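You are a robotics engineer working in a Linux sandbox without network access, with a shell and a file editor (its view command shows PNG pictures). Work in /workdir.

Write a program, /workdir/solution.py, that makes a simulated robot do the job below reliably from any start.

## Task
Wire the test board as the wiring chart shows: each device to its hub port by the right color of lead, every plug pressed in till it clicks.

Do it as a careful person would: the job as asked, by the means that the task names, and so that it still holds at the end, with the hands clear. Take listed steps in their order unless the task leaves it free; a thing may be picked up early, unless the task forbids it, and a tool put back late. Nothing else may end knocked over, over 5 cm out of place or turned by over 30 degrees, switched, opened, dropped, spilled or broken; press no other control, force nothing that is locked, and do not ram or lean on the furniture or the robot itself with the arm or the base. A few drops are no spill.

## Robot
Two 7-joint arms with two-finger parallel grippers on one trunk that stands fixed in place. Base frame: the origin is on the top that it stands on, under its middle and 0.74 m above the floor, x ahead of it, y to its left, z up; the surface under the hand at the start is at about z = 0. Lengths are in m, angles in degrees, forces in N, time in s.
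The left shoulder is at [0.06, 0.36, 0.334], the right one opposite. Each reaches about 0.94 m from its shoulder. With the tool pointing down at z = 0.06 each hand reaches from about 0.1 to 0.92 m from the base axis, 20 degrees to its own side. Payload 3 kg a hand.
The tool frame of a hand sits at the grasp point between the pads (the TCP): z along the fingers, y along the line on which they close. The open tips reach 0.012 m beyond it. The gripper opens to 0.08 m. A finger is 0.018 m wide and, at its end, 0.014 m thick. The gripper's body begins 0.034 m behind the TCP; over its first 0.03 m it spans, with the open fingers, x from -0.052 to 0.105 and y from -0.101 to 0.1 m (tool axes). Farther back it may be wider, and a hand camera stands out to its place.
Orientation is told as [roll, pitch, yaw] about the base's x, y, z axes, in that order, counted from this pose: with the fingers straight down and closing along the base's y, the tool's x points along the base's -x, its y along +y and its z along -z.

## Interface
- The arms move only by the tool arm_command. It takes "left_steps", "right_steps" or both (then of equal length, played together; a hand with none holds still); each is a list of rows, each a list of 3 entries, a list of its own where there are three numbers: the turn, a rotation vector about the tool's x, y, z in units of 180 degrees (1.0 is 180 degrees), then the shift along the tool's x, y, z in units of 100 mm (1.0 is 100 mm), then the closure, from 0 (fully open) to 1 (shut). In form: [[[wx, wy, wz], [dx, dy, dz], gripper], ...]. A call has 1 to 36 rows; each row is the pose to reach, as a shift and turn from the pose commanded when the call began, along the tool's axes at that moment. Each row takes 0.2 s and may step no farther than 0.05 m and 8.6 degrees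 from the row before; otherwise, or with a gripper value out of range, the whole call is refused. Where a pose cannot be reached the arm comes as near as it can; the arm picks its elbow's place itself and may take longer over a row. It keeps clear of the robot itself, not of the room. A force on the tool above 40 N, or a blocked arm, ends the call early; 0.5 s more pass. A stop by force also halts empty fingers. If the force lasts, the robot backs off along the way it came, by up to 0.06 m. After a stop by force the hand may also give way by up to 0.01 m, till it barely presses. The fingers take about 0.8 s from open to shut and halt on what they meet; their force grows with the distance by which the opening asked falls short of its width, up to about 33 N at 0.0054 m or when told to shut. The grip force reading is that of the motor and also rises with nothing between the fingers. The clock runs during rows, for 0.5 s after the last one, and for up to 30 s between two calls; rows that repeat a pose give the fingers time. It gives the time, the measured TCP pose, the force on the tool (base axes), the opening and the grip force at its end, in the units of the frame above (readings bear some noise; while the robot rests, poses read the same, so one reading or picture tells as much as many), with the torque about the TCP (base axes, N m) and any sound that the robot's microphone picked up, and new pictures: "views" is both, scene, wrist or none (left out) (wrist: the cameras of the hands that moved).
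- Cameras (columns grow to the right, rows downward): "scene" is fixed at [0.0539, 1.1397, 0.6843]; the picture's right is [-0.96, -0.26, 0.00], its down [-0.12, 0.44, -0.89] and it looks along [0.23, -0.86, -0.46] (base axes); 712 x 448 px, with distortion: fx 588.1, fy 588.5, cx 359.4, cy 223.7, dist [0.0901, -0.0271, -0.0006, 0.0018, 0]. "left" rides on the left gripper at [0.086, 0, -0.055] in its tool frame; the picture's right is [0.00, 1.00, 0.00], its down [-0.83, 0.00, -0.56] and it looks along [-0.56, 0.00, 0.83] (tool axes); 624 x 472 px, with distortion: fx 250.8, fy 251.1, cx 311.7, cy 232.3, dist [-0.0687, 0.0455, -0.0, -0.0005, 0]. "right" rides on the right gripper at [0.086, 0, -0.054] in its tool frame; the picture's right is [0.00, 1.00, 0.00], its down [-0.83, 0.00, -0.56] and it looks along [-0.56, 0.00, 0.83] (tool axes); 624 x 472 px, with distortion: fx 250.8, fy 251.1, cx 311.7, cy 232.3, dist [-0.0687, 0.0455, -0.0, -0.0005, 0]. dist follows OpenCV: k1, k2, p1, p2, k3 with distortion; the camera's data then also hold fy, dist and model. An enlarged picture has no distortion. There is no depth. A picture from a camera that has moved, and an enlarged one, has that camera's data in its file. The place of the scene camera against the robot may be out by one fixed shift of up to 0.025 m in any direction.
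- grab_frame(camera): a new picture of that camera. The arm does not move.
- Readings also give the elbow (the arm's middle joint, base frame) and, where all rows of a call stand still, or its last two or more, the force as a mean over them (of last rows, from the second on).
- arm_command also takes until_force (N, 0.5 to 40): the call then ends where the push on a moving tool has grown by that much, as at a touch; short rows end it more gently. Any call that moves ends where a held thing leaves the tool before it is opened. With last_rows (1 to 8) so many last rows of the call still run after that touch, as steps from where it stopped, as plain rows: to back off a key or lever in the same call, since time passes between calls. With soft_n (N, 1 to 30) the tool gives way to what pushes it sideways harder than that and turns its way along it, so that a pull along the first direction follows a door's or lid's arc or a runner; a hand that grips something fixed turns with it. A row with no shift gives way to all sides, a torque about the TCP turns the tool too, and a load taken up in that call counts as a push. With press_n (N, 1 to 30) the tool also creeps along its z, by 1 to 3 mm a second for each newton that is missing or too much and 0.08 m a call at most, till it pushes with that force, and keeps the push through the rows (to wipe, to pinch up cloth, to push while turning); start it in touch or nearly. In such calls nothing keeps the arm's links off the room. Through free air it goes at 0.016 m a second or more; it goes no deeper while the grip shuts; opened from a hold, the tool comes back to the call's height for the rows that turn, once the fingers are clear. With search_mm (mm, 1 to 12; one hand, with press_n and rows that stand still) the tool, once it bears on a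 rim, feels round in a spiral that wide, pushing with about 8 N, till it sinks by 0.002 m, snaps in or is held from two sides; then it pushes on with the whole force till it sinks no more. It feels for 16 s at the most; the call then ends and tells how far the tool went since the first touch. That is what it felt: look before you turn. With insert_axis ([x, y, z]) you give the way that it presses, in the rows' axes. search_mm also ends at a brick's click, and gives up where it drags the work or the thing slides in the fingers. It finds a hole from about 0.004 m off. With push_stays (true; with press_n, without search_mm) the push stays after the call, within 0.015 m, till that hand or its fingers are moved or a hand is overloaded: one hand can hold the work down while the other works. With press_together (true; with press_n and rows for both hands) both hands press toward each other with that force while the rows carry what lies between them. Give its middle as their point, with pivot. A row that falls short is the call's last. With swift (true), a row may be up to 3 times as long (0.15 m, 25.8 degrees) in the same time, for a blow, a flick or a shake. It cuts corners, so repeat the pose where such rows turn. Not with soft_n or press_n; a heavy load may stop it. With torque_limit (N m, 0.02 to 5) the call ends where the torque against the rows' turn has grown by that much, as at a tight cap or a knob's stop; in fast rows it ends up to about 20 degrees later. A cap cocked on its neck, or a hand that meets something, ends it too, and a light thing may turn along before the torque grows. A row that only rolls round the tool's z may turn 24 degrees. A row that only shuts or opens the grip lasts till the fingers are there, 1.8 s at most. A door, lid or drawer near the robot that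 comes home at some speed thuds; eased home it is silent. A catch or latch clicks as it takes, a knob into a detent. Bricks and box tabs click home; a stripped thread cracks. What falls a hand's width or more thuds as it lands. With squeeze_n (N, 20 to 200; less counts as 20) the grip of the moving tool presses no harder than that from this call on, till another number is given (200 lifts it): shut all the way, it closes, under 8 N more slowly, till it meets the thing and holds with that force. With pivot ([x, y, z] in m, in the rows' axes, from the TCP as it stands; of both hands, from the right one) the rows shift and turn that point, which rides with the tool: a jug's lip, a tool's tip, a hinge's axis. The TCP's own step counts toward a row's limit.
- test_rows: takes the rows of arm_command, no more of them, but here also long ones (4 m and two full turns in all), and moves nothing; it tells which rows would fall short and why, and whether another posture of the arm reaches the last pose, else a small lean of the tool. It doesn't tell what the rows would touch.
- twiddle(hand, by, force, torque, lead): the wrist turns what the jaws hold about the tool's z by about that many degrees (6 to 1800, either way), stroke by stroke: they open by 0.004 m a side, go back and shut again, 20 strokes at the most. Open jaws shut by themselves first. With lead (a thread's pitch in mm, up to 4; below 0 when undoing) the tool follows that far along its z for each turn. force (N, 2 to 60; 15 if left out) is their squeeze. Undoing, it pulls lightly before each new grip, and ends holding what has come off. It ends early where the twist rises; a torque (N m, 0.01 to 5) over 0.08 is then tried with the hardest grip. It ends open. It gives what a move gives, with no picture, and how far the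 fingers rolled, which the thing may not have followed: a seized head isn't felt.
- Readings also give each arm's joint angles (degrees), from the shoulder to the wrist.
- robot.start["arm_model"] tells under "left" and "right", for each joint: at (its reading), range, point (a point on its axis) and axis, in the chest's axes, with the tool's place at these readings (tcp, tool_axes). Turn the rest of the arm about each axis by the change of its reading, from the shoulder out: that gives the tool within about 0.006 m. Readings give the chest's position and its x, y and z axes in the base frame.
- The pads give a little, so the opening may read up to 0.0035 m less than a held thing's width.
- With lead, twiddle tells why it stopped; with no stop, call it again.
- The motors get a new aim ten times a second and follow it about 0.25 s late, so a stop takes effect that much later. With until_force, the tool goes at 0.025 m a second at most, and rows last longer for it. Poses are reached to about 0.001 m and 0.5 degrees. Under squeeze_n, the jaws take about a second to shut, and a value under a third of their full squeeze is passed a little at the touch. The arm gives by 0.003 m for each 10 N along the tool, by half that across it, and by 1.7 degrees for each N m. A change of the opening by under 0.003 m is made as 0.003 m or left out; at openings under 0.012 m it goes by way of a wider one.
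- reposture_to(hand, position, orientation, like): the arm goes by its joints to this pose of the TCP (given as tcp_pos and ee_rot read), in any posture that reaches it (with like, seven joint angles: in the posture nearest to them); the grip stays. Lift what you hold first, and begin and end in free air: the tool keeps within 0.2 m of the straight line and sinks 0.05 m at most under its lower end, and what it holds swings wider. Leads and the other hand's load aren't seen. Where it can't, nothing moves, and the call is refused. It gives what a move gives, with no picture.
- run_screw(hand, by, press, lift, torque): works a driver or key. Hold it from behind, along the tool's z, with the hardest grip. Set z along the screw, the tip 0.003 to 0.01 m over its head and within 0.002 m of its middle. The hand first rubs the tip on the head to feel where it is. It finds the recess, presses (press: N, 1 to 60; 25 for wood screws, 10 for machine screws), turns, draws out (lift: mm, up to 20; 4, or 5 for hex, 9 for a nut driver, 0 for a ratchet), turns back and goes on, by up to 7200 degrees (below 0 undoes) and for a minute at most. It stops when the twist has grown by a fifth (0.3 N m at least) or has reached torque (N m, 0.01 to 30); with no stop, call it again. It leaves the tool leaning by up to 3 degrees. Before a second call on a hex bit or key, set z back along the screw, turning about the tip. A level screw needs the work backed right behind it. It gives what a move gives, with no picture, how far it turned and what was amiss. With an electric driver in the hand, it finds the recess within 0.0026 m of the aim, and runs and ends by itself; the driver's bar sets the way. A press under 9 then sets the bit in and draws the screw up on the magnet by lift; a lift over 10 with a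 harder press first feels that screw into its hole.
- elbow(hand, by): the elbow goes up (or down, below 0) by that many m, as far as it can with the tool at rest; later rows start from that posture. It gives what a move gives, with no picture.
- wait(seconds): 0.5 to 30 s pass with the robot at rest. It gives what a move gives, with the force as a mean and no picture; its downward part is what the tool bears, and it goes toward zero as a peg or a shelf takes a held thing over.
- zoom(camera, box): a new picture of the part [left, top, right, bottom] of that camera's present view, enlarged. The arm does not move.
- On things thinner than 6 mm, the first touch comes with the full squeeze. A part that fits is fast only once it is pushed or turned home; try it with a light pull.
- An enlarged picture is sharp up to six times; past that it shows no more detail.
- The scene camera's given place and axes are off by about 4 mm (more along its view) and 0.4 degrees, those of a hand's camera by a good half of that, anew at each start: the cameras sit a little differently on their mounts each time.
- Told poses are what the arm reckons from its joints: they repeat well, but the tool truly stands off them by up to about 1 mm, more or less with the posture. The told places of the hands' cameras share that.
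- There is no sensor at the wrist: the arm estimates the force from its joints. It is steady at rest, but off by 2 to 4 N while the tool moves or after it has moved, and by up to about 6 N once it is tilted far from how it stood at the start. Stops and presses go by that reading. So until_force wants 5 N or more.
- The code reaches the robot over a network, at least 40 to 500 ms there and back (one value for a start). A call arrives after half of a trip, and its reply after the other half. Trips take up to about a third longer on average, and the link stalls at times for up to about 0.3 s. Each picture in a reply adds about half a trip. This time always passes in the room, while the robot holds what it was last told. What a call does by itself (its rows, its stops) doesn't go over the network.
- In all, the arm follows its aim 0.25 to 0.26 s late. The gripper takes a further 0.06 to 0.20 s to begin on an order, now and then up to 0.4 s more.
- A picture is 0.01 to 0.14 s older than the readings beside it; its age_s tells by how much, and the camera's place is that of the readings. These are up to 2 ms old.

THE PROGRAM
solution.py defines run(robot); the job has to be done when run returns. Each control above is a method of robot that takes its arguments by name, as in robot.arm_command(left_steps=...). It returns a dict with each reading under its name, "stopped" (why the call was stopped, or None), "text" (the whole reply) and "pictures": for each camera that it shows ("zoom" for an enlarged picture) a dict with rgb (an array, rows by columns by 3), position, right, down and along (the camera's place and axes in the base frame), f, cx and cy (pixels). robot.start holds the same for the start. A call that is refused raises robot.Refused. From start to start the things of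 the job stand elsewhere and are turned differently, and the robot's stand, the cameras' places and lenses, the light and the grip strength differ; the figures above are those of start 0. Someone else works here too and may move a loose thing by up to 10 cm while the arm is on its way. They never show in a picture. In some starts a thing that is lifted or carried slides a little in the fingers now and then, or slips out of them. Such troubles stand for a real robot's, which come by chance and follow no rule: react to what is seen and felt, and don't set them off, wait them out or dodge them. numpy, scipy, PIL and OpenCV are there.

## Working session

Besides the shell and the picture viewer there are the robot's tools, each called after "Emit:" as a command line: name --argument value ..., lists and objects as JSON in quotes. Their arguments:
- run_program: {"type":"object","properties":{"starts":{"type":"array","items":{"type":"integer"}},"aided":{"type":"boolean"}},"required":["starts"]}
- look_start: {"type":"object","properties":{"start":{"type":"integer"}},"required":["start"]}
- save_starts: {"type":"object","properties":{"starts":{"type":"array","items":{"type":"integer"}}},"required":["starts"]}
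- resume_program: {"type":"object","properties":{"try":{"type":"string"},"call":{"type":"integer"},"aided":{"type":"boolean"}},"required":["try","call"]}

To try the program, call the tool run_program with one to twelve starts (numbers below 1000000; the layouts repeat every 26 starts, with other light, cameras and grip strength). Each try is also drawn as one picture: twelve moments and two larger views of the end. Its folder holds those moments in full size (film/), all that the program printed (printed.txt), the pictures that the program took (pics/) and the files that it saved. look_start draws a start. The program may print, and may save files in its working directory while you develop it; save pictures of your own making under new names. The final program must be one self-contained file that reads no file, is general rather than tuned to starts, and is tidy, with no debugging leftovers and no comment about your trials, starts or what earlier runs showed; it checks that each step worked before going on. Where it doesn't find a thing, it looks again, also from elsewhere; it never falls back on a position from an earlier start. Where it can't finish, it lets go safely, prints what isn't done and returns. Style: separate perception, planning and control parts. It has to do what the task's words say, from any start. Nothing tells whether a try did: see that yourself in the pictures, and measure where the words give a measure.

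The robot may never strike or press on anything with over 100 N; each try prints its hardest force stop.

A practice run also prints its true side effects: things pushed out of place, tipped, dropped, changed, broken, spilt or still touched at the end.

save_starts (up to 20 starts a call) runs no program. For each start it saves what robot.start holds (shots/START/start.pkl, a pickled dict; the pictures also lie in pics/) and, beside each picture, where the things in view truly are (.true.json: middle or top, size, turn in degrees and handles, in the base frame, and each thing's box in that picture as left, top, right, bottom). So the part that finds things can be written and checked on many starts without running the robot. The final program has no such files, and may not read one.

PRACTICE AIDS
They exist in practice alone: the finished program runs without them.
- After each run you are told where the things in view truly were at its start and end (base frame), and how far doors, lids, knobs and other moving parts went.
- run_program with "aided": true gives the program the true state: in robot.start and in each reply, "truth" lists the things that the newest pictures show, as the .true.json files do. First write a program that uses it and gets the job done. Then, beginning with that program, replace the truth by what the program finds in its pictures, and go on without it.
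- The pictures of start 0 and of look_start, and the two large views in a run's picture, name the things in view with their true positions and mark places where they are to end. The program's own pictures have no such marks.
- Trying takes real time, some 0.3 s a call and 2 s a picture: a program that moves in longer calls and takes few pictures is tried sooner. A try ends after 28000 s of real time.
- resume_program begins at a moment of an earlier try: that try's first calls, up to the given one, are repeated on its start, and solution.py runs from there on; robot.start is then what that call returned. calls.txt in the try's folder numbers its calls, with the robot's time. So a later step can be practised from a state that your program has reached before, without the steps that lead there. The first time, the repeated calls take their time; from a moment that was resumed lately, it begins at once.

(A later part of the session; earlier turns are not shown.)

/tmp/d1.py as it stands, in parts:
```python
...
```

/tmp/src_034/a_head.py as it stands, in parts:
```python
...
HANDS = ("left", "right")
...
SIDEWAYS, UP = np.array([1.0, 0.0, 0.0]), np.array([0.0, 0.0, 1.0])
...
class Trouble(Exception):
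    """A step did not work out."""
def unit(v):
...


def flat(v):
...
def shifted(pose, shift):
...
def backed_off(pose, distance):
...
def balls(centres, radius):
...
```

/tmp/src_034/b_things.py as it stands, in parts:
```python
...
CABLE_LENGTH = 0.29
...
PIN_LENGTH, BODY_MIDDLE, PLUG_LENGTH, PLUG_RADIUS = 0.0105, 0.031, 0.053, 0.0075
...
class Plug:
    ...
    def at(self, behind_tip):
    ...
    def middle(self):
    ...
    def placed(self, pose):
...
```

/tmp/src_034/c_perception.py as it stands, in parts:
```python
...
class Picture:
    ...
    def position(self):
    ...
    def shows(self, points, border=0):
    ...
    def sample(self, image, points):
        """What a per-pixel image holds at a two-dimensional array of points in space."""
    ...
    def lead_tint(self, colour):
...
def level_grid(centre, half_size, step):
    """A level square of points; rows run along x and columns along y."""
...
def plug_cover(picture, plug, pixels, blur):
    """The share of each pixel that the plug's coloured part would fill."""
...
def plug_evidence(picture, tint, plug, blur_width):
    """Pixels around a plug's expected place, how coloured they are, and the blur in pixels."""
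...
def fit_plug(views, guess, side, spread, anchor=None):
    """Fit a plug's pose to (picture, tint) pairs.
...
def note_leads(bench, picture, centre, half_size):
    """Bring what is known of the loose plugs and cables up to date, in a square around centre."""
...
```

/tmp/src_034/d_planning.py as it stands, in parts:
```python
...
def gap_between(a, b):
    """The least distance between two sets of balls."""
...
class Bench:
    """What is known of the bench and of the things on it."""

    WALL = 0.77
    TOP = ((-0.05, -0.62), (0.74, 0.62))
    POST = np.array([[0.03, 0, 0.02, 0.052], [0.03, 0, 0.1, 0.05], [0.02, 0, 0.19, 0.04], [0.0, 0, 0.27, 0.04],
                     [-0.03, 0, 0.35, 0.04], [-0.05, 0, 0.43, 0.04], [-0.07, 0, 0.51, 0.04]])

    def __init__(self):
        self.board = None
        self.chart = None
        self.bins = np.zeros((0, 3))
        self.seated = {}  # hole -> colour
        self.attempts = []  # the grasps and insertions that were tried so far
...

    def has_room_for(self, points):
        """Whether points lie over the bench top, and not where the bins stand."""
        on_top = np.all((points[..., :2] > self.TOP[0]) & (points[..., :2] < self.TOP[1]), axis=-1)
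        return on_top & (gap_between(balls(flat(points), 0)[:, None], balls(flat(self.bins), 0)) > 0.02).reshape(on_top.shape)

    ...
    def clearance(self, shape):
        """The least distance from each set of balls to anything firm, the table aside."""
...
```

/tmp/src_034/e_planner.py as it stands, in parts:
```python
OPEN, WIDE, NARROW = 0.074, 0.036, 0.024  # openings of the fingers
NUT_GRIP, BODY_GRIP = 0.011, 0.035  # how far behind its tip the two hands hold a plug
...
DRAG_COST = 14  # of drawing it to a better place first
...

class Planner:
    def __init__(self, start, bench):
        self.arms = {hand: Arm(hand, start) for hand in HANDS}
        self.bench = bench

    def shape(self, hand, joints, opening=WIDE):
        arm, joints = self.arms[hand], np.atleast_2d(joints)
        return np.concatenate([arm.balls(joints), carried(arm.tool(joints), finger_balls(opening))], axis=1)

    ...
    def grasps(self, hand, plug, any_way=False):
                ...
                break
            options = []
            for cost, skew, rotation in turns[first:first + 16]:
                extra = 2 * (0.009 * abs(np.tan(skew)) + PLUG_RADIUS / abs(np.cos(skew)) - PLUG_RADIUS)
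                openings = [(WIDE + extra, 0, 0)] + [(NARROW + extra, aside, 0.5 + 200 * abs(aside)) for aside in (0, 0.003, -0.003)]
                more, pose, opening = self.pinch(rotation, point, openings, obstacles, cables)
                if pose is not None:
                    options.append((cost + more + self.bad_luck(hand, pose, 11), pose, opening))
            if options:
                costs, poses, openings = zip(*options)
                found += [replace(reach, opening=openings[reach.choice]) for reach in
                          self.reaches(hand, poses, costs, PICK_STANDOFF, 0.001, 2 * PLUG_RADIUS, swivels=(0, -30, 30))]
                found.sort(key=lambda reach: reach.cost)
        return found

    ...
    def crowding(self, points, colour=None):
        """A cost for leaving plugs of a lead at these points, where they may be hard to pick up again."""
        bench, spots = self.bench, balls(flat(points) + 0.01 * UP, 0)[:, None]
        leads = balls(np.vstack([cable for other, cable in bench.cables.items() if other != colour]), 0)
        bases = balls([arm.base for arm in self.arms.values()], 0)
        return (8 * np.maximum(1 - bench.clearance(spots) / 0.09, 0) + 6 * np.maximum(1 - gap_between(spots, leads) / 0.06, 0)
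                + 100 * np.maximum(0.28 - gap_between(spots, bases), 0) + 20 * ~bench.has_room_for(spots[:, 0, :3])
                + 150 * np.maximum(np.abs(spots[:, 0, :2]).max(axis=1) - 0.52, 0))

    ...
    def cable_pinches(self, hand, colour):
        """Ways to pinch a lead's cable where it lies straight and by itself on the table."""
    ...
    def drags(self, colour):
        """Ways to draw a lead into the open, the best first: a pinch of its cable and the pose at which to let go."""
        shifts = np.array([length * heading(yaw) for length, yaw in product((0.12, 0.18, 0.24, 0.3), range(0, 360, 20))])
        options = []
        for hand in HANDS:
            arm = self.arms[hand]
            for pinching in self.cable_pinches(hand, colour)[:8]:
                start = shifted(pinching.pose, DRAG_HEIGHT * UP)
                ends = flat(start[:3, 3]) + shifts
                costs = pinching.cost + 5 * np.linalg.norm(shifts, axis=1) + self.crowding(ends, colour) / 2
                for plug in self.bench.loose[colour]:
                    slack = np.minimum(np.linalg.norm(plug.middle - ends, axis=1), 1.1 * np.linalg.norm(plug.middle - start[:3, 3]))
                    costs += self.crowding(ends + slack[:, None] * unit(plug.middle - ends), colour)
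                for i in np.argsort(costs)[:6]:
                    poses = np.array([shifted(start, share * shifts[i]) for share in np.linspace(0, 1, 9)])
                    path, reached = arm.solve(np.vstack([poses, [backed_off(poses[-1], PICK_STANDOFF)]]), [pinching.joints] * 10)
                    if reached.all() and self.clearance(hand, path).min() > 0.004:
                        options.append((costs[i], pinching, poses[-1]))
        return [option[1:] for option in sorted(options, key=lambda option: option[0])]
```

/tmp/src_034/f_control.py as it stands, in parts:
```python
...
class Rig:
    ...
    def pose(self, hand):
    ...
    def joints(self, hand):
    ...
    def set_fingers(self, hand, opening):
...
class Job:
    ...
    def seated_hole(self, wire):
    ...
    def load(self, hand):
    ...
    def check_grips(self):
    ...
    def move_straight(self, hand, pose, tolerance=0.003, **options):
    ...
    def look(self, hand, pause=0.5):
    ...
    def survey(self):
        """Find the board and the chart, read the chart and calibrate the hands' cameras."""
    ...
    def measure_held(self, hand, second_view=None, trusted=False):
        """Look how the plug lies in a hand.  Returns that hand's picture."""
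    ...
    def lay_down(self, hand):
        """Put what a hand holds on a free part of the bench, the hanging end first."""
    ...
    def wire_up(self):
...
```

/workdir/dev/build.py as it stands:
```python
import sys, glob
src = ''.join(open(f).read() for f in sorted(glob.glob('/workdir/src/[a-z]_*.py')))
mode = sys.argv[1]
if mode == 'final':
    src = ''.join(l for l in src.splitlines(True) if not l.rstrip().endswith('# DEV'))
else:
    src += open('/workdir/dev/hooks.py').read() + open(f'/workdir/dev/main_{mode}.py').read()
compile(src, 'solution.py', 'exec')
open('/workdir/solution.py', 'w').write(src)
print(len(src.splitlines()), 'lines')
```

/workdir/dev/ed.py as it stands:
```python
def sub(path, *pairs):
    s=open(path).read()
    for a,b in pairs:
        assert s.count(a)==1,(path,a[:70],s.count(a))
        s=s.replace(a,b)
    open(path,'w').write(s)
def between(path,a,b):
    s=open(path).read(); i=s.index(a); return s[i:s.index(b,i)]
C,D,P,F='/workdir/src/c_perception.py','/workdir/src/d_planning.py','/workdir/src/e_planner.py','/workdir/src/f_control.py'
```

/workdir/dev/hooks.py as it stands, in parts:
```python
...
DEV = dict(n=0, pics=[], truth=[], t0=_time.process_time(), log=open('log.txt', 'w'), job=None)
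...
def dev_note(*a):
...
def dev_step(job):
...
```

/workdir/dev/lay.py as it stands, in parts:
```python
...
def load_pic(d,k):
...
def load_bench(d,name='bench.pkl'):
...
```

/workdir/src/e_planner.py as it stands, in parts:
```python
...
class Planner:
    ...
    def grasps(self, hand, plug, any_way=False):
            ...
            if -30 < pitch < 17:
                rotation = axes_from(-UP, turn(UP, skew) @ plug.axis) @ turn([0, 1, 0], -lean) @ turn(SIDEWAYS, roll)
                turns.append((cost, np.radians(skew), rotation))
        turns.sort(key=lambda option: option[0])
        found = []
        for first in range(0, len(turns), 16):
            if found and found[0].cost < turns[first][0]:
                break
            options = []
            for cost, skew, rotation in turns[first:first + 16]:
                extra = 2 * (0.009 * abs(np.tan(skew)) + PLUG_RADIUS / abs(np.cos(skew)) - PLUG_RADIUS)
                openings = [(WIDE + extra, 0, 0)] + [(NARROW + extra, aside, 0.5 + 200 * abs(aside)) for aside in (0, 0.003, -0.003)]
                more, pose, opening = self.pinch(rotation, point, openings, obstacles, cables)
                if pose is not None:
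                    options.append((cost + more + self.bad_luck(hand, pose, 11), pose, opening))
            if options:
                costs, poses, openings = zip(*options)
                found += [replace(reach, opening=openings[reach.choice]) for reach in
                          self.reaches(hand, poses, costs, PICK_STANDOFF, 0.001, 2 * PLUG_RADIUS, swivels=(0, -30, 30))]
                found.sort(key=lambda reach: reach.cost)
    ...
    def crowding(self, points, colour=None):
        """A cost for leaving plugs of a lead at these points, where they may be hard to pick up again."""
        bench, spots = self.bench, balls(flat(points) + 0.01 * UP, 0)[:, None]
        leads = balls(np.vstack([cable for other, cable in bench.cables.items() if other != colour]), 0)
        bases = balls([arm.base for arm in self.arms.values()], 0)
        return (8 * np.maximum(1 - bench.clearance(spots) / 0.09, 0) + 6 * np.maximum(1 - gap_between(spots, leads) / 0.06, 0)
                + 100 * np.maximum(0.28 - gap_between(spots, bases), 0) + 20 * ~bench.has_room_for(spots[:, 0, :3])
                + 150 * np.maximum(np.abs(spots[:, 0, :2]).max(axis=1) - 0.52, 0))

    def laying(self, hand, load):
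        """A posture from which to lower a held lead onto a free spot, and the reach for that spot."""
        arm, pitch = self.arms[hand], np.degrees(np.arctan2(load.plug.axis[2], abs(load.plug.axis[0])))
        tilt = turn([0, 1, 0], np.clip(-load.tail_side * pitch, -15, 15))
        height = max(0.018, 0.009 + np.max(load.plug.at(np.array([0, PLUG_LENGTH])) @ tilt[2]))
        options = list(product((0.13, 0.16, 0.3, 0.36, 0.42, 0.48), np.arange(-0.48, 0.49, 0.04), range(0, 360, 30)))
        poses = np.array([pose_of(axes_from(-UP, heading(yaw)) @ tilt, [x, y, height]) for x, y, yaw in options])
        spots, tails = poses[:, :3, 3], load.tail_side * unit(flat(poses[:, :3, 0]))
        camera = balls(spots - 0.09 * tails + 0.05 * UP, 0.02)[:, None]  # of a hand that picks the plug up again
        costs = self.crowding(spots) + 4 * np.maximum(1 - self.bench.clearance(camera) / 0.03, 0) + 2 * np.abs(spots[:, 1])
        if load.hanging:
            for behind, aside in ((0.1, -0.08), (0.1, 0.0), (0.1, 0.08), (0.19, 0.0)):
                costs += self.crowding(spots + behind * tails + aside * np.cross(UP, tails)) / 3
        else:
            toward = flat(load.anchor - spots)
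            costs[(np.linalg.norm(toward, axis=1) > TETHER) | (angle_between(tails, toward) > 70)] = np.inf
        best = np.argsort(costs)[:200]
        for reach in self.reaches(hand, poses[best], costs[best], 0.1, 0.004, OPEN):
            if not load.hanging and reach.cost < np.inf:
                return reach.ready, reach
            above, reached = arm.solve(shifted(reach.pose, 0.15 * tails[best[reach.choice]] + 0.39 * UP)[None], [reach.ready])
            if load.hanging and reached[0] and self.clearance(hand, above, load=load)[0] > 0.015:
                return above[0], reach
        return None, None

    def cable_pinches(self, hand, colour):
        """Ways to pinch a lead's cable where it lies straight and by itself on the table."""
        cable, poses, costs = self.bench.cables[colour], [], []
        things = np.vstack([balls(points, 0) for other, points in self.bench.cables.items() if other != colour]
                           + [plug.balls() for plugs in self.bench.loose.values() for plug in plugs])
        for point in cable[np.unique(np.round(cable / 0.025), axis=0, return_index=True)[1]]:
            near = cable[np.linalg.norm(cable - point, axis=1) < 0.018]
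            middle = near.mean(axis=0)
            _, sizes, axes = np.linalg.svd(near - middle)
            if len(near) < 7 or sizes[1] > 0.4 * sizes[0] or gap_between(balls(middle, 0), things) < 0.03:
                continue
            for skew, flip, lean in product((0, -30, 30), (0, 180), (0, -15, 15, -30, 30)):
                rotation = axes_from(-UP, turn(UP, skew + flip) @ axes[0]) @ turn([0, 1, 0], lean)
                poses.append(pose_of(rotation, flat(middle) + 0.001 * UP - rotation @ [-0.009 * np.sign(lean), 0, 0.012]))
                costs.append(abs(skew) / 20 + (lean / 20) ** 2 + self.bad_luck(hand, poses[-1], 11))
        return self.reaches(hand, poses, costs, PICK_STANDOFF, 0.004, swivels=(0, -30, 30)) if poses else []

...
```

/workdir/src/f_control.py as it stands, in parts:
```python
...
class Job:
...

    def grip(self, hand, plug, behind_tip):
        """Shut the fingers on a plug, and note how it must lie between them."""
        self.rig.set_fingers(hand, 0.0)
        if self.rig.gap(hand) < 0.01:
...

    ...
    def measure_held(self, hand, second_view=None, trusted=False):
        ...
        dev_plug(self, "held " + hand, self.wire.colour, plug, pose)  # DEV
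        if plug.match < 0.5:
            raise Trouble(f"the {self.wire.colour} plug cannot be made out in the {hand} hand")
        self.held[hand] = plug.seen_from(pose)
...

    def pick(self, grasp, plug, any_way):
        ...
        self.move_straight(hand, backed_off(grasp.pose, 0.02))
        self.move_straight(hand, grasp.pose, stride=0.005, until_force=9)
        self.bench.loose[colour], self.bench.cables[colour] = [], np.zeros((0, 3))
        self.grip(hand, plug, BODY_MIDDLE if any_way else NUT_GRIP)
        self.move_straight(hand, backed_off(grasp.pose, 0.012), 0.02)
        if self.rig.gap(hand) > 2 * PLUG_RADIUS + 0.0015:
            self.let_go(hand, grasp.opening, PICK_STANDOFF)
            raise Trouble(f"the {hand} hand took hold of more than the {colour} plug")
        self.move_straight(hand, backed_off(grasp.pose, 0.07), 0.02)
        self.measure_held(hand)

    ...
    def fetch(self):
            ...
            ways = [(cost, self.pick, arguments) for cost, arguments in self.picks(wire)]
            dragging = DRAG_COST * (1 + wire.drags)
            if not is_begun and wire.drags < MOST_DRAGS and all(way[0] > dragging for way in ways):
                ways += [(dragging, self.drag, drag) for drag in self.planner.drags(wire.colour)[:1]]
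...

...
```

View /workdir/view/a.png

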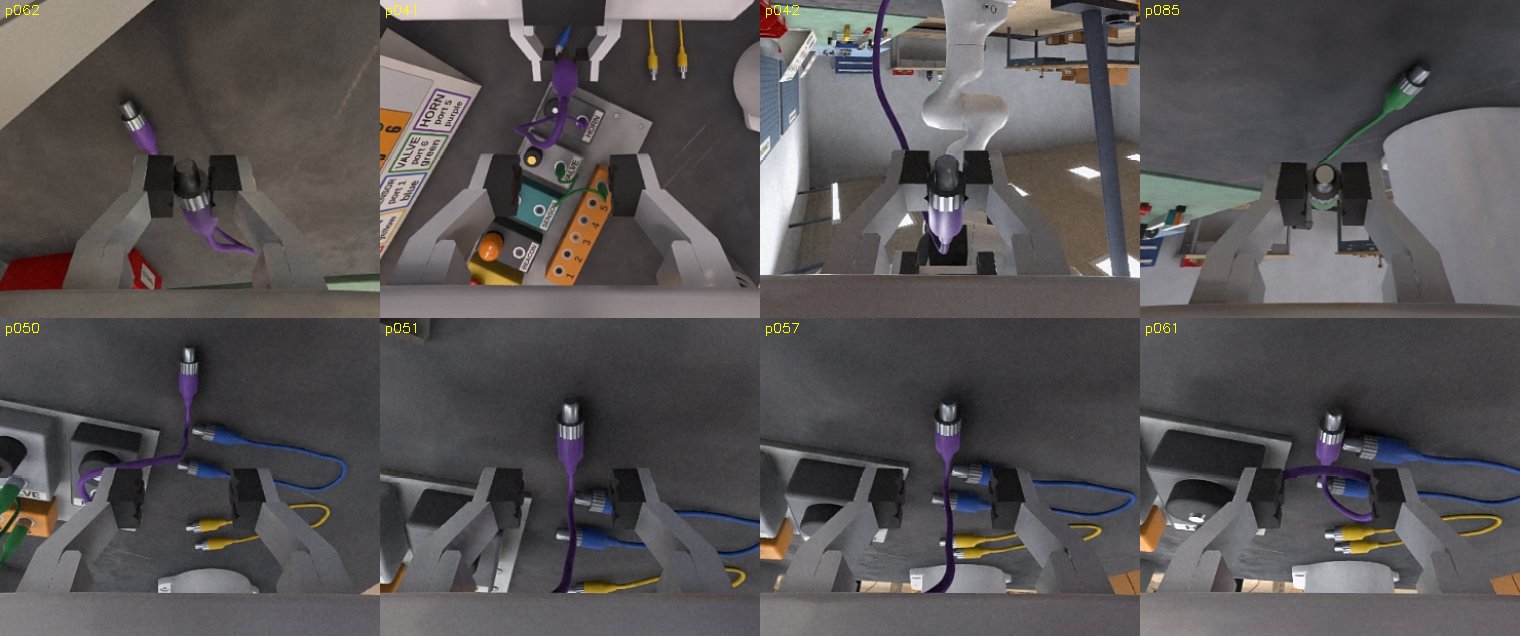

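```bash
cd /workdir && awk '/fetch..\x2714.0/{f=1} f' runs/034_start101/log.txt | grep -v " rep " | head -75 | cut -c1-175; grep -n "near green\|fetch.*green" runs/034_start108/log.txt | tail -8 | cut -c1-150
```

```text
    fetch ['14.0 yellow right [ 0.187 -0.519] 2']
    pic 76 right call 448
449 t895 arm r [0.1871, -0.5192, 0.0275] [-68, 10, 18, 168, -30, 33, 4] F [1.0, -0.5, -1.4] gap 0.0358   
450 t898 arm r [0.1872, -0.5192, 0.016] [-70, 14, 18, 167, -35, 32, 7] F [1.3, -0.2, -1.5] gap 0.0358 {'until_force': 6}  
451 t899 arm r [0.1872, -0.5192, 0.016] [-70, 14, 18, 167, -35, 32, 7] F [1.2, -0.1, -1.5] gap 0.0024   
452 t901 arm r [0.1873, -0.5188, 0.0279] [-70, 10, 20, 168, -30, 34, 4] F [0.3, -0.7, -2.2] gap 0.0024   
453 t906 arm r [0.4271, -0.5196, 0.0271] [-56, 31, 30, 132, -19, 53, 14] F [-1.0, -3.4, -1.2] gap 0.0024   
454 t907 arm r [0.4272, -0.5196, 0.0271] [-56, 31, 30, 132, -19, 53, 14] F [-1.1, -3.3, -1.3] gap 0.0364   
455 t909 arm r [0.4825, -0.543, 0.131] [-55, 23, 33, 122, -12, 70, 10] F [-0.3, -2.5, -1.0] gap 0.0364   
STEP call 455 t909 yellow {} {5: 'green', 9: 'green', 0: 'blue', 8: 'blue', 1: 'red', 6: 'red', 4: 'purple', 10: 'purple'}
    pic 77 right call 458
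    pic 78 left call 464
    fetch ['17.2 yellow left [ 0.332 -0.422] 1', '21.4 yellow left [ 0.315 -0.414] 0', '21.4 yellow right [ 0.288 -0.426] 0', '24.5 yellow right [ 0.335 -0.421] 1']
    refused [ 50.  53.  29.  75. -35.  48.  63.]
466 t932 arm l [0.3277, -0.3762, 0.1443] [47, 55, 34, 74, -41, 50, 65] F [-0.2, -2.9, 1.2] gap 0.024   
    refused [ 52.  57.  30.  69. -36.  48.  64.]
467 t934 arm l [0.3174, -0.3978, 0.135] [42, 65, 49, 67, -57, 56, 71] F [0.5, -2.8, -0.3] gap 0.024   
    pic 79 left call 469
    refused [ 52.  57.  30.  70. -36.  48.  64.]
472 t941 arm l [0.3181, -0.3959, 0.1347] [43, 64, 46, 68, -53, 55, 69] F [0.0, -3.1, -0.5] gap 0.024   
    pic 80 left call 474
    refused [ 51.  58.  31.  69. -36.  49.  63.]
476 t946 arm l [0.3264, -0.3961, 0.1356] [48, 60, 36, 68, -43, 51, 65] F [0.7, -2.7, 0.1] gap 0.024   
    refused [ 52.  57.  30.  70. -36.  48.  63.]
477 t948 arm l [0.3176, -0.3967, 0.1355] [42, 64, 48, 68, -55, 55, 70] F [0.6, -2.1, -0.7] gap 0.024   
    pic 81 left call 479
    refused [ 51.  58.  31.  68. -37.  49.  63.]
481 t954 arm l [0.3253, -0.3967, 0.1361] [47, 60, 38, 68, -45, 52, 66] F [2.1, -3.3, -1.6] gap 0.024   
    refused [ 52.  57.  30.  70. -36.  48.  64.]
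482 t955 arm l [0.3187, -0.3961, 0.1351] [43, 63, 46, 68, -53, 54, 70] F [0.2, -3.0, 0.3] gap 0.024   
    pic 82 left call 484
    SETBACK the yellow plug could not be made out well enough
485 t959 arm l [0.3101, -0.3823, 0.2036] [34, 64, 63, 73, -64, 64, 74] F [1.5, -3.6, 0.5] gap 0.024   
486 t961 arm r [0.272, -0.5881, 0.6399] [-44, -34, -2, 105, -1, 110, -44] F [0.2, -2.2, -1.6] gap 0.0364   
STEP call 486 t961 yellow {} {5: 'green', 9: 'green', 0: 'blue', 8: 'blue', 1: 'red', 6: 'red', 4: 'purple', 10: 'purple'}
    pic 83 right call 494
    pic 84 left call 500
    pic 85 right call 505
    pic 86 left call 509
    fetch ['18.8 yellow right [ 0.29  -0.424] 0', '20.9 yellow left [ 0.314 -0.414] 0', '21.9 yellow left [ 0.332 -0.422] 1', '22.2 yellow right [ 0.313 -0.417] 0']
    pic 87 right call 514
515 t1012 arm r [0.3133, -0.4412, 0.1321] [-19, -18, 0, 171, 6, 40, 12] F [1.2, -1.8, -1.1] gap 0.0574   
    pic 88 right call 518
519 t1017 arm r [0.3012, -0.4194, 0.0592] [-14, -1, -1, 173, -12, 21, -7] F [0.7, -2.2, -2.9] gap 0.0574   
    pic 89 right call 521
    near yellow m0.90 tip [ 280.6 -413.7    6.6] axis [-0.782  0.617 -0.085] 
522 t1021 arm r [0.3194, -0.4184, 0.1321] [-11, -18, 0, 171, -6, 40, -11] F [1.0, -2.7, -1.8] gap 0.0574   
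    pic 90 right call 524
525 t1025 arm r [0.3011, -0.4191, 0.0594] [-13, -1, -1, 173, -12, 22, -7] F [1.6, -1.6, -0.7] gap 0.0574   
    pic 91 right call 527
    near yellow m0.90 tip [ 280.7 -413.7    6.5] axis [-0.782  0.618 -0.079] 
528 t1028 arm r [0.3198, -0.4185, 0.1317] [-11, -17, 0, 171, -6, 40, -11] F [0.7, -3.5, -1.8] gap 0.0574   
    pic 92 right call 530
531 t1032 arm r [0.3022, -0.4207, 0.059] [-14, 0, -1, 173, -12, 22, -7] F [1.3, -2.3, -0.3] gap 0.0574   
    pic 93 right call 533
    near yellow m0.89 tip [ 281.  -413.9    6.4] axis [-0.782  0.617 -0.085] 
534 t1036 arm r [0.3195, -0.4172, 0.1322] [-11, -18, 0, 171, -6, 40, -11] F [0.2, -2.3, -2.2] gap 0.0574   
    SETBACK the yellow plug could not be made out well enough
535 t1038 arm r [0.3353, -0.4168, 0.2002] [-10, -28, 0, 166, -4, 56, -12] F [0.4, -0.8, -1.7] gap 0.0574   
STEP call 535 t1038 yellow {} {5: 'green', 9: 'green', 0: 'blue', 8: 'blue', 1: 'red', 6: 'red', 4: 'purple', 10: 'purple'}
    pic 94 right call 538
    pic 95 left call 542
    fetch ['21.2 yellow left [ 0.313 -0.412] 0', '21.8 yellow right [ 0.315 -0.414] 0', '22.0 yellow left [ 0.331 -0.421] 1', '23.4 yellow right [ 0.29  -0.422] 0']
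543 t1051 arm l [0.3802, 0.4702, 0.4196] [-16, -30, 0, 134, -4, 91, -16] F [1.1, -2.0, -1.3] gap 0.0572   
    pic 96 left call 548
549 t1061 arm l [0.3059, -0.3971, 0.0572] [53, 62, 25, 76, -45, 29, 32] F [0.2, -1.8, 0.1] gap 0.0572   
    pic 97 left call 551
    near yellow m0.84 tip [ 303.3 -409.4    7.8] axis [-0.927  0.373 -0.044] 
552 t1064 arm l [0.3092, -0.4045, 0.0355] [55, 66, 24, 71, -45, 30, 33] F [1.1, -2.5, -0.9] gap 0.0572   
553 t1066 arm l [0.312, -0.41, 0.0248] [55, 68, 24, 67, -44, 30, 32] F [1.8, -4.1, -0.1] gap 0.0572 {'until_force': 9} stopped in row 5 (left hand): the force on the tool chan
    SETBACK the left hand fell short of its aim: stopped in row 5 (left hand): the force on the tool changed by as much as was asked; the commanded pose now lies on the row's 
554 t1067 arm l [0.3006, -0.3853, 0.0904] [52, 55, 25, 82, -44, 30, 35] F [0.3, -4.5, 0.3] gap 0.0572   
555 t1069 arm r [0.2716, -0.588, 0.6397] [-44, -35, -2, 105, -1, 109, -44] F [1.2, -3.2, -1.2] gap 0.0574   
STEP call 555 t1069 yellow {} {5: 'green', 9: 'green', 0: 'blue', 8: 'blue', 1: 'red', 6: 'red', 4: 'purple', 10: 'purple'}
    pic 98 right call 563
475:    fetch ['9.2 green right [0.238 0.348] 0', '20.1 green right [0.24  0.367] 1']
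513:    fetch ['12.3 green right [0.239 0.345] 0', '20.1 green right [0.24  0.366] 1']
522:    near green m0.89 tip [235.6 337.1   6.7] axis [-0.067 -0.997 -0.049] 
```

```bash
cd /workdir && grep -h -B1 "cannot be made out" runs/034_start10[148]/log.txt | grep held; cat > /tmp/m1.py <<'EOF'
exec(open('/workdir/dev/lay.py').read())
d='/workdir/runs/034_start104'
a,b=load_pic(d,42),load_pic(d,41); tool=a.meta['pose']
plug=Plug(np.array([0.0104,0.0003,-0.0002]),unit([1,0.009,-0.003])).placed(tool)
ims=[]
for p in (a,b):
    t=p.lead_tint('purple'); px,share,blur=plug_evidence(p,t,plug,0.0005); c=plug_cover(p,plug,px,blur)
    print(np.minimum(c,share).sum()/np.maximum(c,share).sum())
    im=np.zeros(p.rgb.shape,np.uint8); im[px[:,1],px[:,0],2]=c*255; im[px[:,1],px[:,0],1]=share*255
    lo=px.min(0)-15; hi=lo+130
    ims+=[cv2.resize(x[lo[1]:hi[1],lo[0]:hi[0]],(360,360),interpolation=cv2.INTER_NEAREST) for x in (np.clip(p.rgb[:,:,::-1],0,255).astype(np.uint8),im)]
cv2.imwrite('/workdir/view/a.png',np.hstack(ims))
EOF
python3 /tmp/m1.py; grep -h "  held " runs/034_*/log.txt | awk '{print $3, substr($4,2)}' | python3 -c "
import sys,collections,numpy as np
R=collections.defaultdict(list)
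for l in sys.stdin: c,m=l.split(); R[c].append(float(m))
for c in R: print(c,len(R[c]),np.sort(R[c])[:10])"
```

```text
    held right purple m0.47 tip [10.5  0.7  1.5] axis [ 0.988 -0.008 -0.154] 
    held right purple m0.47 tip [10.4  0.3 -0.2] axis [ 1.     0.009 -0.003] 
    held right purple m0.48 tip [10.4  0.3 -0.2] axis [ 1.     0.009 -0.004] 
    held right green m0.48 tip [10.4  0.1  2.3] axis [ 0.913  0.005 -0.407] 
0.4730710590619286
0.9188377619074732
blue 84 [0.61 0.64 0.66 0.66 0.67 0.67 0.67 0.68 0.68 0.7 ]
yellow 85 [0.63 0.66 0.67 0.68 0.68 0.68 0.68 0.69 0.7  0.73]
purple 87 [0.47 0.47 0.48 0.51 0.6  0.66 0.67 0.69 0.7  0.7 ]
red 86 [0.57 0.58 0.65 0.68 0.68 0.7  0.7  0.71 0.72 0.73]
green 90 [0.48 0.66 0.68 0.68 0.68 0.68 0.69 0.7  0.71 0.73]
```

View /workdir/view/a.png

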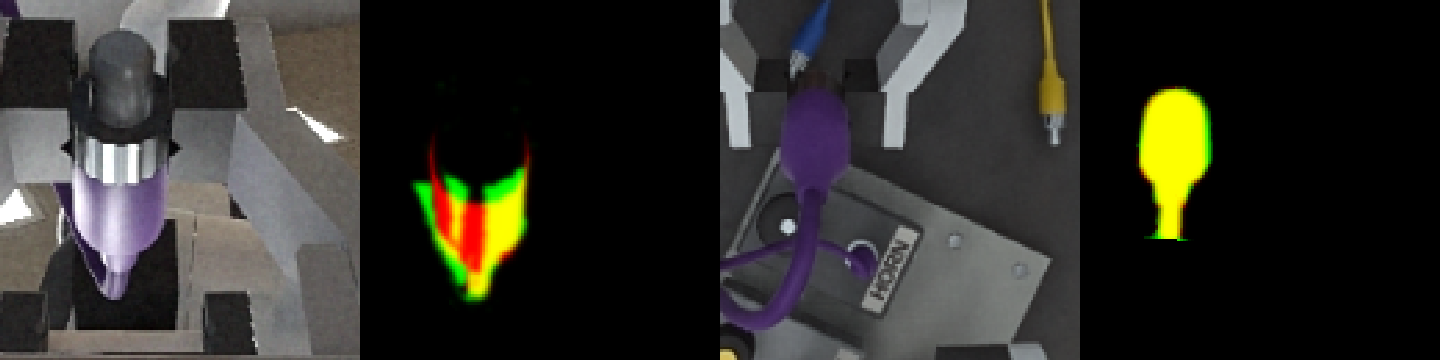

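```bash
cd /workdir && grep -l "slipped\|has slid" runs/0[23]*/log.txt; cat > /tmp/e6.py <<'EOF'
exec(open('/workdir/dev/ed.py').read())
sub(F,('        if plug.match < 0.5:\n','        if plug.match < 0.35:\n'),
('''                if options:
                    return options[0], seen
''','''                if options:
                    return options[0], seen
                if np.linalg.norm(seen.tip - plug.tip) < 0.004:
                    return replace(grasp, pose=shifted(grasp.pose, flat(seen.tip - plug.tip))), seen
'''),
('''    def grip(self, hand, plug, behind_tip):''','''    def keep_over(self, hand, plug):
        """Keep the open fingers round a plug that gives way as the hand bears on its arched cable."""
        for _ in range(3):
            picture = self.look(hand)
            views = [(picture, picture.lead_tint(self.wire.colour))]
            fits = [fit_plug(views, Plug(plug.at(back), plug.axis), UP, (0.001, 0.005, 0.01, 3, 15)) for back in (0, 0.01, 0.02)]
            seen = max(fits, key=lambda fit: fit.match)
            shift = flat(seen.tip - plug.tip)
            dev_note("keep", seen.match, shift)  # DEV
            if seen.match < 0.55 or np.linalg.norm(shift) < 0.003:
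                break
            self.move_straight(hand, shifted(self.rig.pose(hand), shift), stride=0.005, until_force=9)
            plug = seen
        return plug

    def grip(self, hand, plug, behind_tip):'''),
('''        self.move_straight(hand, grasp.pose, stride=0.005, until_force=9)
        self.bench.loose[colour], self.bench.cables[colour] = [], np.zeros((0, 3))
        self.grip(hand, plug, BODY_MIDDLE if any_way else NUT_GRIP)
        self.move_straight(hand, backed_off(grasp.pose, 0.012), 0.02)
''','''        self.move_straight(hand, grasp.pose, stride=0.005, until_force=9)
        if self.seated_hole(self.wire) is not None:
            plug = self.keep_over(hand, plug)
        self.bench.loose[colour], self.bench.cables[colour] = [], np.zeros((0, 3))
        self.grip(hand, plug, BODY_MIDDLE if any_way else NUT_GRIP)
        self.move_straight(hand, backed_off(self.rig.pose(hand), 0.012), 0.02)
'''),
('''        self.move_straight(hand, backed_off(grasp.pose, 0.07), 0.02)
        self.measure_held(hand)''','''        self.move_straight(hand, backed_off(self.rig.pose(hand), 0.058), 0.02)
        self.measure_held(hand)'''),
('dragging = DRAG_COST * (1 + wire.drags)','dragging = DRAG_COST + 3 * wire.drags'))
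sub(P,('''                + 100 * np.maximum(0.28 - gap_between(spots, bases), 0) + 20 * ~bench.has_room_for(spots[:, 0, :3])
                + 150 * np.maximum(np.abs(spots[:, 0, :2]).max(axis=1) - 0.52, 0))''','''                + 100 * np.maximum(0.3 - gap_between(spots, bases), 0) + 20 * ~bench.has_room_for(spots[:, 0, :3])
                + 150 * np.maximum(np.max(np.abs(spots[:, 0, :2]) - [0.56, 0.52], axis=1), 0))'''),
('product((0.12, 0.18, 0.24, 0.3), range(0, 360, 20))','product(np.arange(0.12, 0.4, 0.045), range(0, 360, 12))'),
(between(P,'''                costs = pinching.cost + 5''','''                for i in np.argsort(costs)[:6]'''),'''                plugs = [trailed(plug.middle, start[:3, 3], ends) for plug in self.bench.loose[colour]] or [ends]
                crowdings = np.array([self.crowding(plug, colour) for plug in plugs])
                costs = (pinching.cost / 2 + 5 * np.linalg.norm(shifts, axis=1) + self.crowding(ends, colour) / 3 + crowdings.min(axis=0)
                         + crowdings.max(axis=0) / 4 + 5 * np.maximum(1 - np.linalg.norm(plugs[0] - plugs[-1], axis=1) / 0.06, 0))
'''),
('self.cable_pinches(hand, colour)[:8]','self.cable_pinches(hand, colour)[:24:2]'),
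('''class Planner:''','''def trailed(point, start, ends):
    """Where a point of a lying lead comes to rest when the lead is drawn from start to each of the ends."""
    slack = np.minimum(np.linalg.norm(point - ends, axis=1), 1.1 * np.linalg.norm(point - start))
    return ends + slack[:, None] * unit(point - ends)


class Planner:'''))
EOF
python3 /tmp/e6.py; cat > /tmp/d2.py <<'EOF'
exec(open('/workdir/dev/lay.py').read())
for s in (101,102,107):
    d=f'/workdir/runs/034_start{s}'
    L=open(d+'/log.txt').read().split('\n'); i=[k for k,l in enumerate(L) if "fetch ['14.0" in l][0]
    steps=[l.split()[2] for l in L[:i] if l.startswith('STEP')][-1:]+[l.split()[2] for l in L[i:] if l.startswith('STEP')][1:2]*(s==101)
    for n in steps:
        b,D=load_bench(d,'step%03d.pkl'%int(n)); 
        if not b.loose['yellow']:
            for k in (77,78):
                p=load_pic(d,k); note_leads(b,p,p.meta['pose'][:3,3],0.33)
        P=Planner(D['start'],b); t=time.time(); dr=P.drags('yellow')
        print(s,n,[p.middle[:2] for p in b.loose['yellow']],len(dr),'%.1fs'%(time.time()-t))
        for r,e in dr[:2]: print('    ',r.hand,r.pose[:3,3],r.pose[:3,2],'%.1f'%r.cost,r.joints.round(),'->',e[:2,3],[trailed(p.middle,r.pose[:3,3],flat(e[None,:3,3]))[0,:2] for p in b.loose['yellow']])
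EOF
python3 /tmp/d2.py
```

```text
runs/028_start0/log.txt
runs/028_start7/log.txt
101 442 [array([ 0.17 , -0.371]), array([ 0.22, -0.37])] 63 2.1s
     right [ 0.224 -0.465  0.016] [-0.287  0.409 -0.866] 10.1 [-35.  12.   0. 169.  21.  29.  -1.] -> [ 0.473 -0.412] [array([ 0.355, -0.396]), array([ 0.37 , -0.395])]
     right [ 0.224 -0.465  0.016] [-0.287  0.409 -0.866] 10.1 [-35.  12.   0. 169.  21.  29.  -1.] -> [ 0.416 -0.55 ] [array([ 0.32, -0.48]), array([ 0.339, -0.48 ])]
101 486 [array([ 0.332, -0.423]), array([ 0.304, -0.435])] 71 2.4s
     right [ 0.408 -0.461  0.015] [-0.22   0.136 -0.966] 0.6 [-16.  20.   0. 150.  10.  24.   6.] -> [ 0.446 -0.346] [array([ 0.368, -0.399]), array([ 0.346, -0.409])]
     right [ 0.414 -0.464  0.015] [-0.216  0.143 -0.966] 0.9 [-54.  25.  30. 149. -22.  26.  30.] -> [ 0.451 -0.35 ] [array([ 0.365, -0.403]), array([ 0.343, -0.413])]
102 436 [array([ 0.164, -0.415]), array([ 0.208, -0.393])] 69 2.2s
     left [0.465 0.555 0.013] [ 0.  0. -1.] 0.1 [-26.  26.   0. 144.  -0.  10. -34.] -> [0.405 0.451] [array([ 0.164, -0.415]), array([ 0.208, -0.393])]
     left [0.465 0.555 0.013] [ 0.  0. -1.] 0.1 [-26.  26.   0. 144.  -0.  10. -34.] -> [0.385 0.466] [array([ 0.164, -0.415]), array([ 0.208, -0.393])]
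107 451 [array([ 0.263, -0.384]), array([ 0.215, -0.402])] 64 1.8s
     right [ 0.295 -0.461  0.016] [-0.263  0.425 -0.866] 4.0 [  7.  19. -30. 159.  43.  40.  -7.] -> [ 0.404 -0.509] [array([ 0.336, -0.448]), array([ 0.31 , -0.455])]
     right [ 0.295 -0.461  0.016] [-0.263  0.425 -0.866] 4.2 [-28.  16.   0. 160.  27.  34.   4.] -> [ 0.404 -0.509] [array([ 0.336, -0.448]), array([ 0.31 , -0.455])]
```

```bash
cd /workdir && cat > /tmp/d3.py <<'EOF'
exec(open('/workdir/dev/lay.py').read())
ims=[]
for s in (102,108):
    d=f'/workdir/runs/034_start{s}'; b,D=load_bench(d,sorted(glob.glob(d+'/step*'))[0].split('/')[-1])
    g=level_grid([0.35,0,0],(0.45,0.9),0.0025); top=np.zeros(g.shape[:2]+(3,),np.float32)
    M=pickle.load(open(d+'/pics.pkl','rb'))
    ks=[k for k,m in enumerate(M) if m['pose'][2,3]>0.4 and abs(abs(m['pose'][1,3])-0.27)<0.02][:2]
    for k in ks:
        p=load_pic(d,k); side=(g[...,1]*p.position[1]>0)&p.shows(g); top[side]=p.sample(p.rgb,g)[side]
    top=np.clip(top*1.3,0,255).astype(np.uint8)[:,:,::-1].copy()
    for q in b.cables['yellow']: top[int((q[0]+0.1)/0.0025),int((q[1]+0.9)/0.0025)]=(255,0,255)
    for y in (-0.62,-0.52,0.52,0.62): top[::4,int((y+0.9)/0.0025)]=(255,255,255)
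    ims.append(top[::-1,::-1]); print(b.board.pose[:3,3])
cv2.imwrite('/workdir/view/a.png',np.hstack(ims))
EOF
python3 /tmp/d3.py
```

```text
[ 0.259 -0.1    0.034]
[0.26  0.05  0.034]
```

View /workdir/view/a.png

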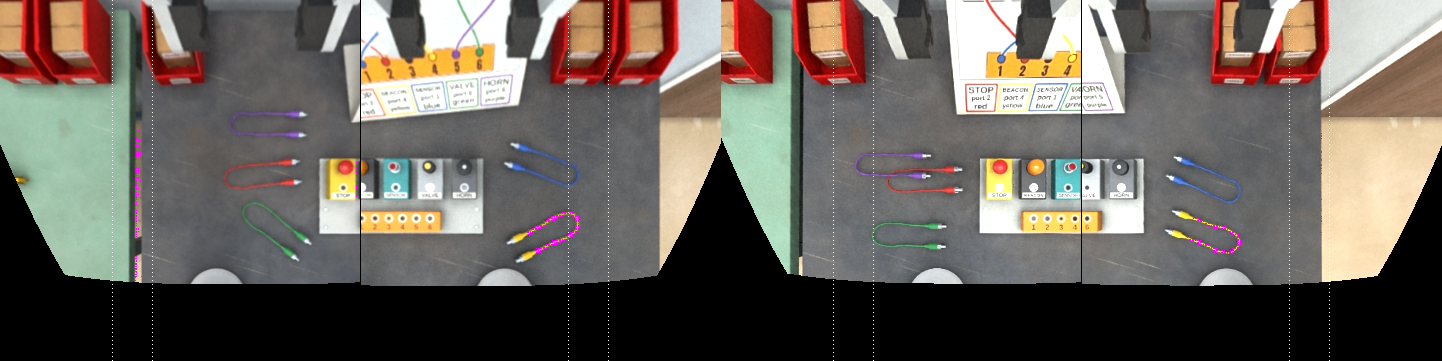

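```bash
cd /workdir && cat > /tmp/e7.py <<'EOF'
exec(open('/workdir/dev/ed.py').read())
sub(D,('''    TOP = ((-0.05, -0.62), (0.74, 0.62))
''','''    TOP = ((-0.05, -0.63), (0.74, 0.63))  # y is counted from the board, which is fixed amid the bench
'''),
('''    def has_room_for(self, points):
        """Whether points lie over the bench top, and not where the bins stand."""
        on_top = np.all((points[..., :2] > self.TOP[0]) & (points[..., :2] < self.TOP[1]), axis=-1)
''','''    def inside_edges(self, points):
        """How far points lie inside the edges of the bench top."""
        points = points[..., :2] - [0, self.board.middle[1]]
        return np.minimum(points - self.TOP[0], self.TOP[1] - points).min(axis=-1)

    def has_room_for(self, points):
        """Whether points lie over the bench top, and not where the bins stand."""
        on_top = self.inside_edges(points) > 0
'''))
sub(P,(between(P,'''        bench, spots = self.bench, balls(flat(points) + 0.01''','''    def laying'''),'''        bench, spots = self.bench, balls(flat(points) + 0.01 * UP, 0)[:, None]
        leads = balls(np.vstack([cable for other, cable in bench.cables.items() if other != colour]), 0)
        bases = balls([arm.base for arm in self.arms.values()], 0)
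        lacks = (90 * (0.09 - bench.clearance(spots)), 100 * (0.06 - gap_between(spots, leads)), 100 * (0.3 - gap_between(spots, bases)),
                 150 * (0.14 - bench.inside_edges(points)), 150 * (points[:, 0] - 0.56))
        return np.maximum(lacks, 0).sum(axis=0) + 20 * ~bench.has_room_for(points)

'''),
('''        cable, poses, costs = self.bench.cables[colour], [], []
''','''        cable, poses, costs = self.bench.cables[colour], [], []
        for plug in self.bench.loose[colour]:
            cable = cable[np.linalg.norm(cable - plug.middle, axis=1) < CABLE_LENGTH]
'''),
('''            if not is_begun''','''            if not is_begun''') if False else ('''        options = []
        for hand in HANDS:
            arm = self.arms[hand]
''','''        options = []
        for hand in HANDS if self.bench.loose[colour] else []:
            arm = self.arms[hand]
'''),
(' for plug in self.bench.loose[colour]] or [ends]',' for plug in self.bench.loose[colour]]'),
('5 * np.maximum(1 - np.linalg.norm(plugs[0] - plugs[-1], axis=1) / 0.06, 0))','8 * np.maximum(1 - np.linalg.norm(plugs[0] - plugs[-1], axis=1) / 0.06, 0))'))
EOF
python3 /tmp/e7.py; python3 /tmp/d2.py; python3 /tmp/d1.py | grep  lay | head -10; grep -h "slipped\|has slid" runs/028*/log.txt
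```

```text
101 442 [array([ 0.17 , -0.371]), array([ 0.22, -0.37])] 10 0.8s
     right [ 0.224 -0.465  0.016] [-0.287  0.409 -0.866] 10.1 [-35.  12.   0. 169.  21.  29.  -1.] -> [ 0.394 -0.588] [array([ 0.308, -0.506]), array([ 0.329, -0.507])]
     right [ 0.224 -0.465  0.016] [-0.287  0.409 -0.866] 10.1 [-35.  12.   0. 169.  21.  29.  -1.] -> [ 0.416 -0.55 ] [array([ 0.32, -0.48]), array([ 0.339, -0.48 ])]
101 486 [array([ 0.332, -0.423]), array([ 0.304, -0.435])] 35 1.2s
     right [ 0.408 -0.461  0.015] [-0.22   0.136 -0.966] 0.6 [-16.  20.   0. 150.  10.  24.   6.] -> [ 0.396 -0.58 ] [array([ 0.361, -0.493]), array([ 0.333, -0.48 ])]
     right [ 0.408 -0.461  0.015] [-0.22   0.136 -0.966] 0.6 [-16.  20.   0. 150.  10.  24.   6.] -> [ 0.421 -0.58 ] [array([ 0.375, -0.498]), array([ 0.347, -0.488])]
102 436 [array([ 0.164, -0.415]), array([ 0.208, -0.393])] 6 0.9s
     right [ 0.259 -0.485  0.016] [-0.235  0.441 -0.866] 6.0 [-73.  17.  30. 164.   3.  30.  17.] -> [ 0.393 -0.582] [array([ 0.288, -0.506]), array([ 0.312, -0.499])]
     right [ 0.26  -0.49   0.016] [-0.224  0.447 -0.866] 5.7 [-74.  17.  30. 163.   3.  30.  17.] -> [ 0.394 -0.587] [array([ 0.286, -0.507]), array([ 0.31, -0.5 ])]
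107 451 [array([ 0.263, -0.384]), array([ 0.215, -0.402])] 16 1.0s
     right [ 0.295 -0.461  0.016] [-0.263  0.425 -0.866] 4.0 [  7.  19. -30. 159.  43.  40.  -7.] -> [ 0.405 -0.583] [array([ 0.352, -0.508]), array([ 0.326, -0.508])]
     right [ 0.295 -0.461  0.016] [-0.263  0.425 -0.866] 4.2 [-28.  16.   0. 160.  27.  34.   4.] -> [ 0.405 -0.583] [array([ 0.352, -0.508]), array([ 0.326, -0.508])]
  lay left nut (array([0.36 , 0.2  , 0.018]), array([ 1., -0.]), 11.2) 0.2s
  lay left up (array([0.36 , 0.2  , 0.043]), array([ 1., -0.]), 7.0) 0.2s
  lay left flip (array([0.42 , 0.2  , 0.018]), array([0., 1.]), 10.9) 0.2s
  lay left teth (array([ 0.16 , -0.16 ,  0.018]), array([ 1., -0.]), 11.1) 0.2s
  lay left teth0 (array([0.36 , 0.16 , 0.018]), array([-0.5, -0.9]), 6.7) 0.2s
  lay right nut (array([0.36 , 0.2  , 0.018]), array([ 1., -0.]), 6.2) 0.2s
  lay right up (array([0.3  , 0.2  , 0.043]), array([ 1., -0.]), 7.5) 0.3s
  lay right flip (array([0.36 , 0.2  , 0.018]), array([1., 0.]), 6.2) 0.2s
  lay right teth (array([ 0.16 , -0.04 ,  0.018]), array([0.9, 0.5]), 8.3) 0.1s
  lay right teth0 (array([0.36 , 0.16 , 0.018]), array([-0.5, -0.9]), 3.5) 0.1s
    SETBACK the yellow plug has slid in the left hand
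    SETBACK the yellow plug has slid in the left hand
```

```bash
cd /workdir && cat > dev/main_x.py <<'EOF'
def dev_main(job):
    DEV['start'] = job.rig.robot.start
    job.survey()
    advance = job.advance; done = set()
    def tricky():
        if len(job.held) == 1 and job.wire.colour not in done:
            (hand, held), = job.held.items()
            if not job.load(hand).hanging:
                done.add(job.wire.colour)
                dev_step(job); dev_note('FORCED lay down')
                if len(done) % 2:
                    return job.lay_down(hand)
                job.rig.set_fingers(hand, WIDE)   # as if it slipped out
                job.check_grips()
        return advance()
    job.advance = tricky
    job.wire_up()
    raise Trouble('end')
EOF
python3 dev/build.py x
```

```text
2191 lines
```

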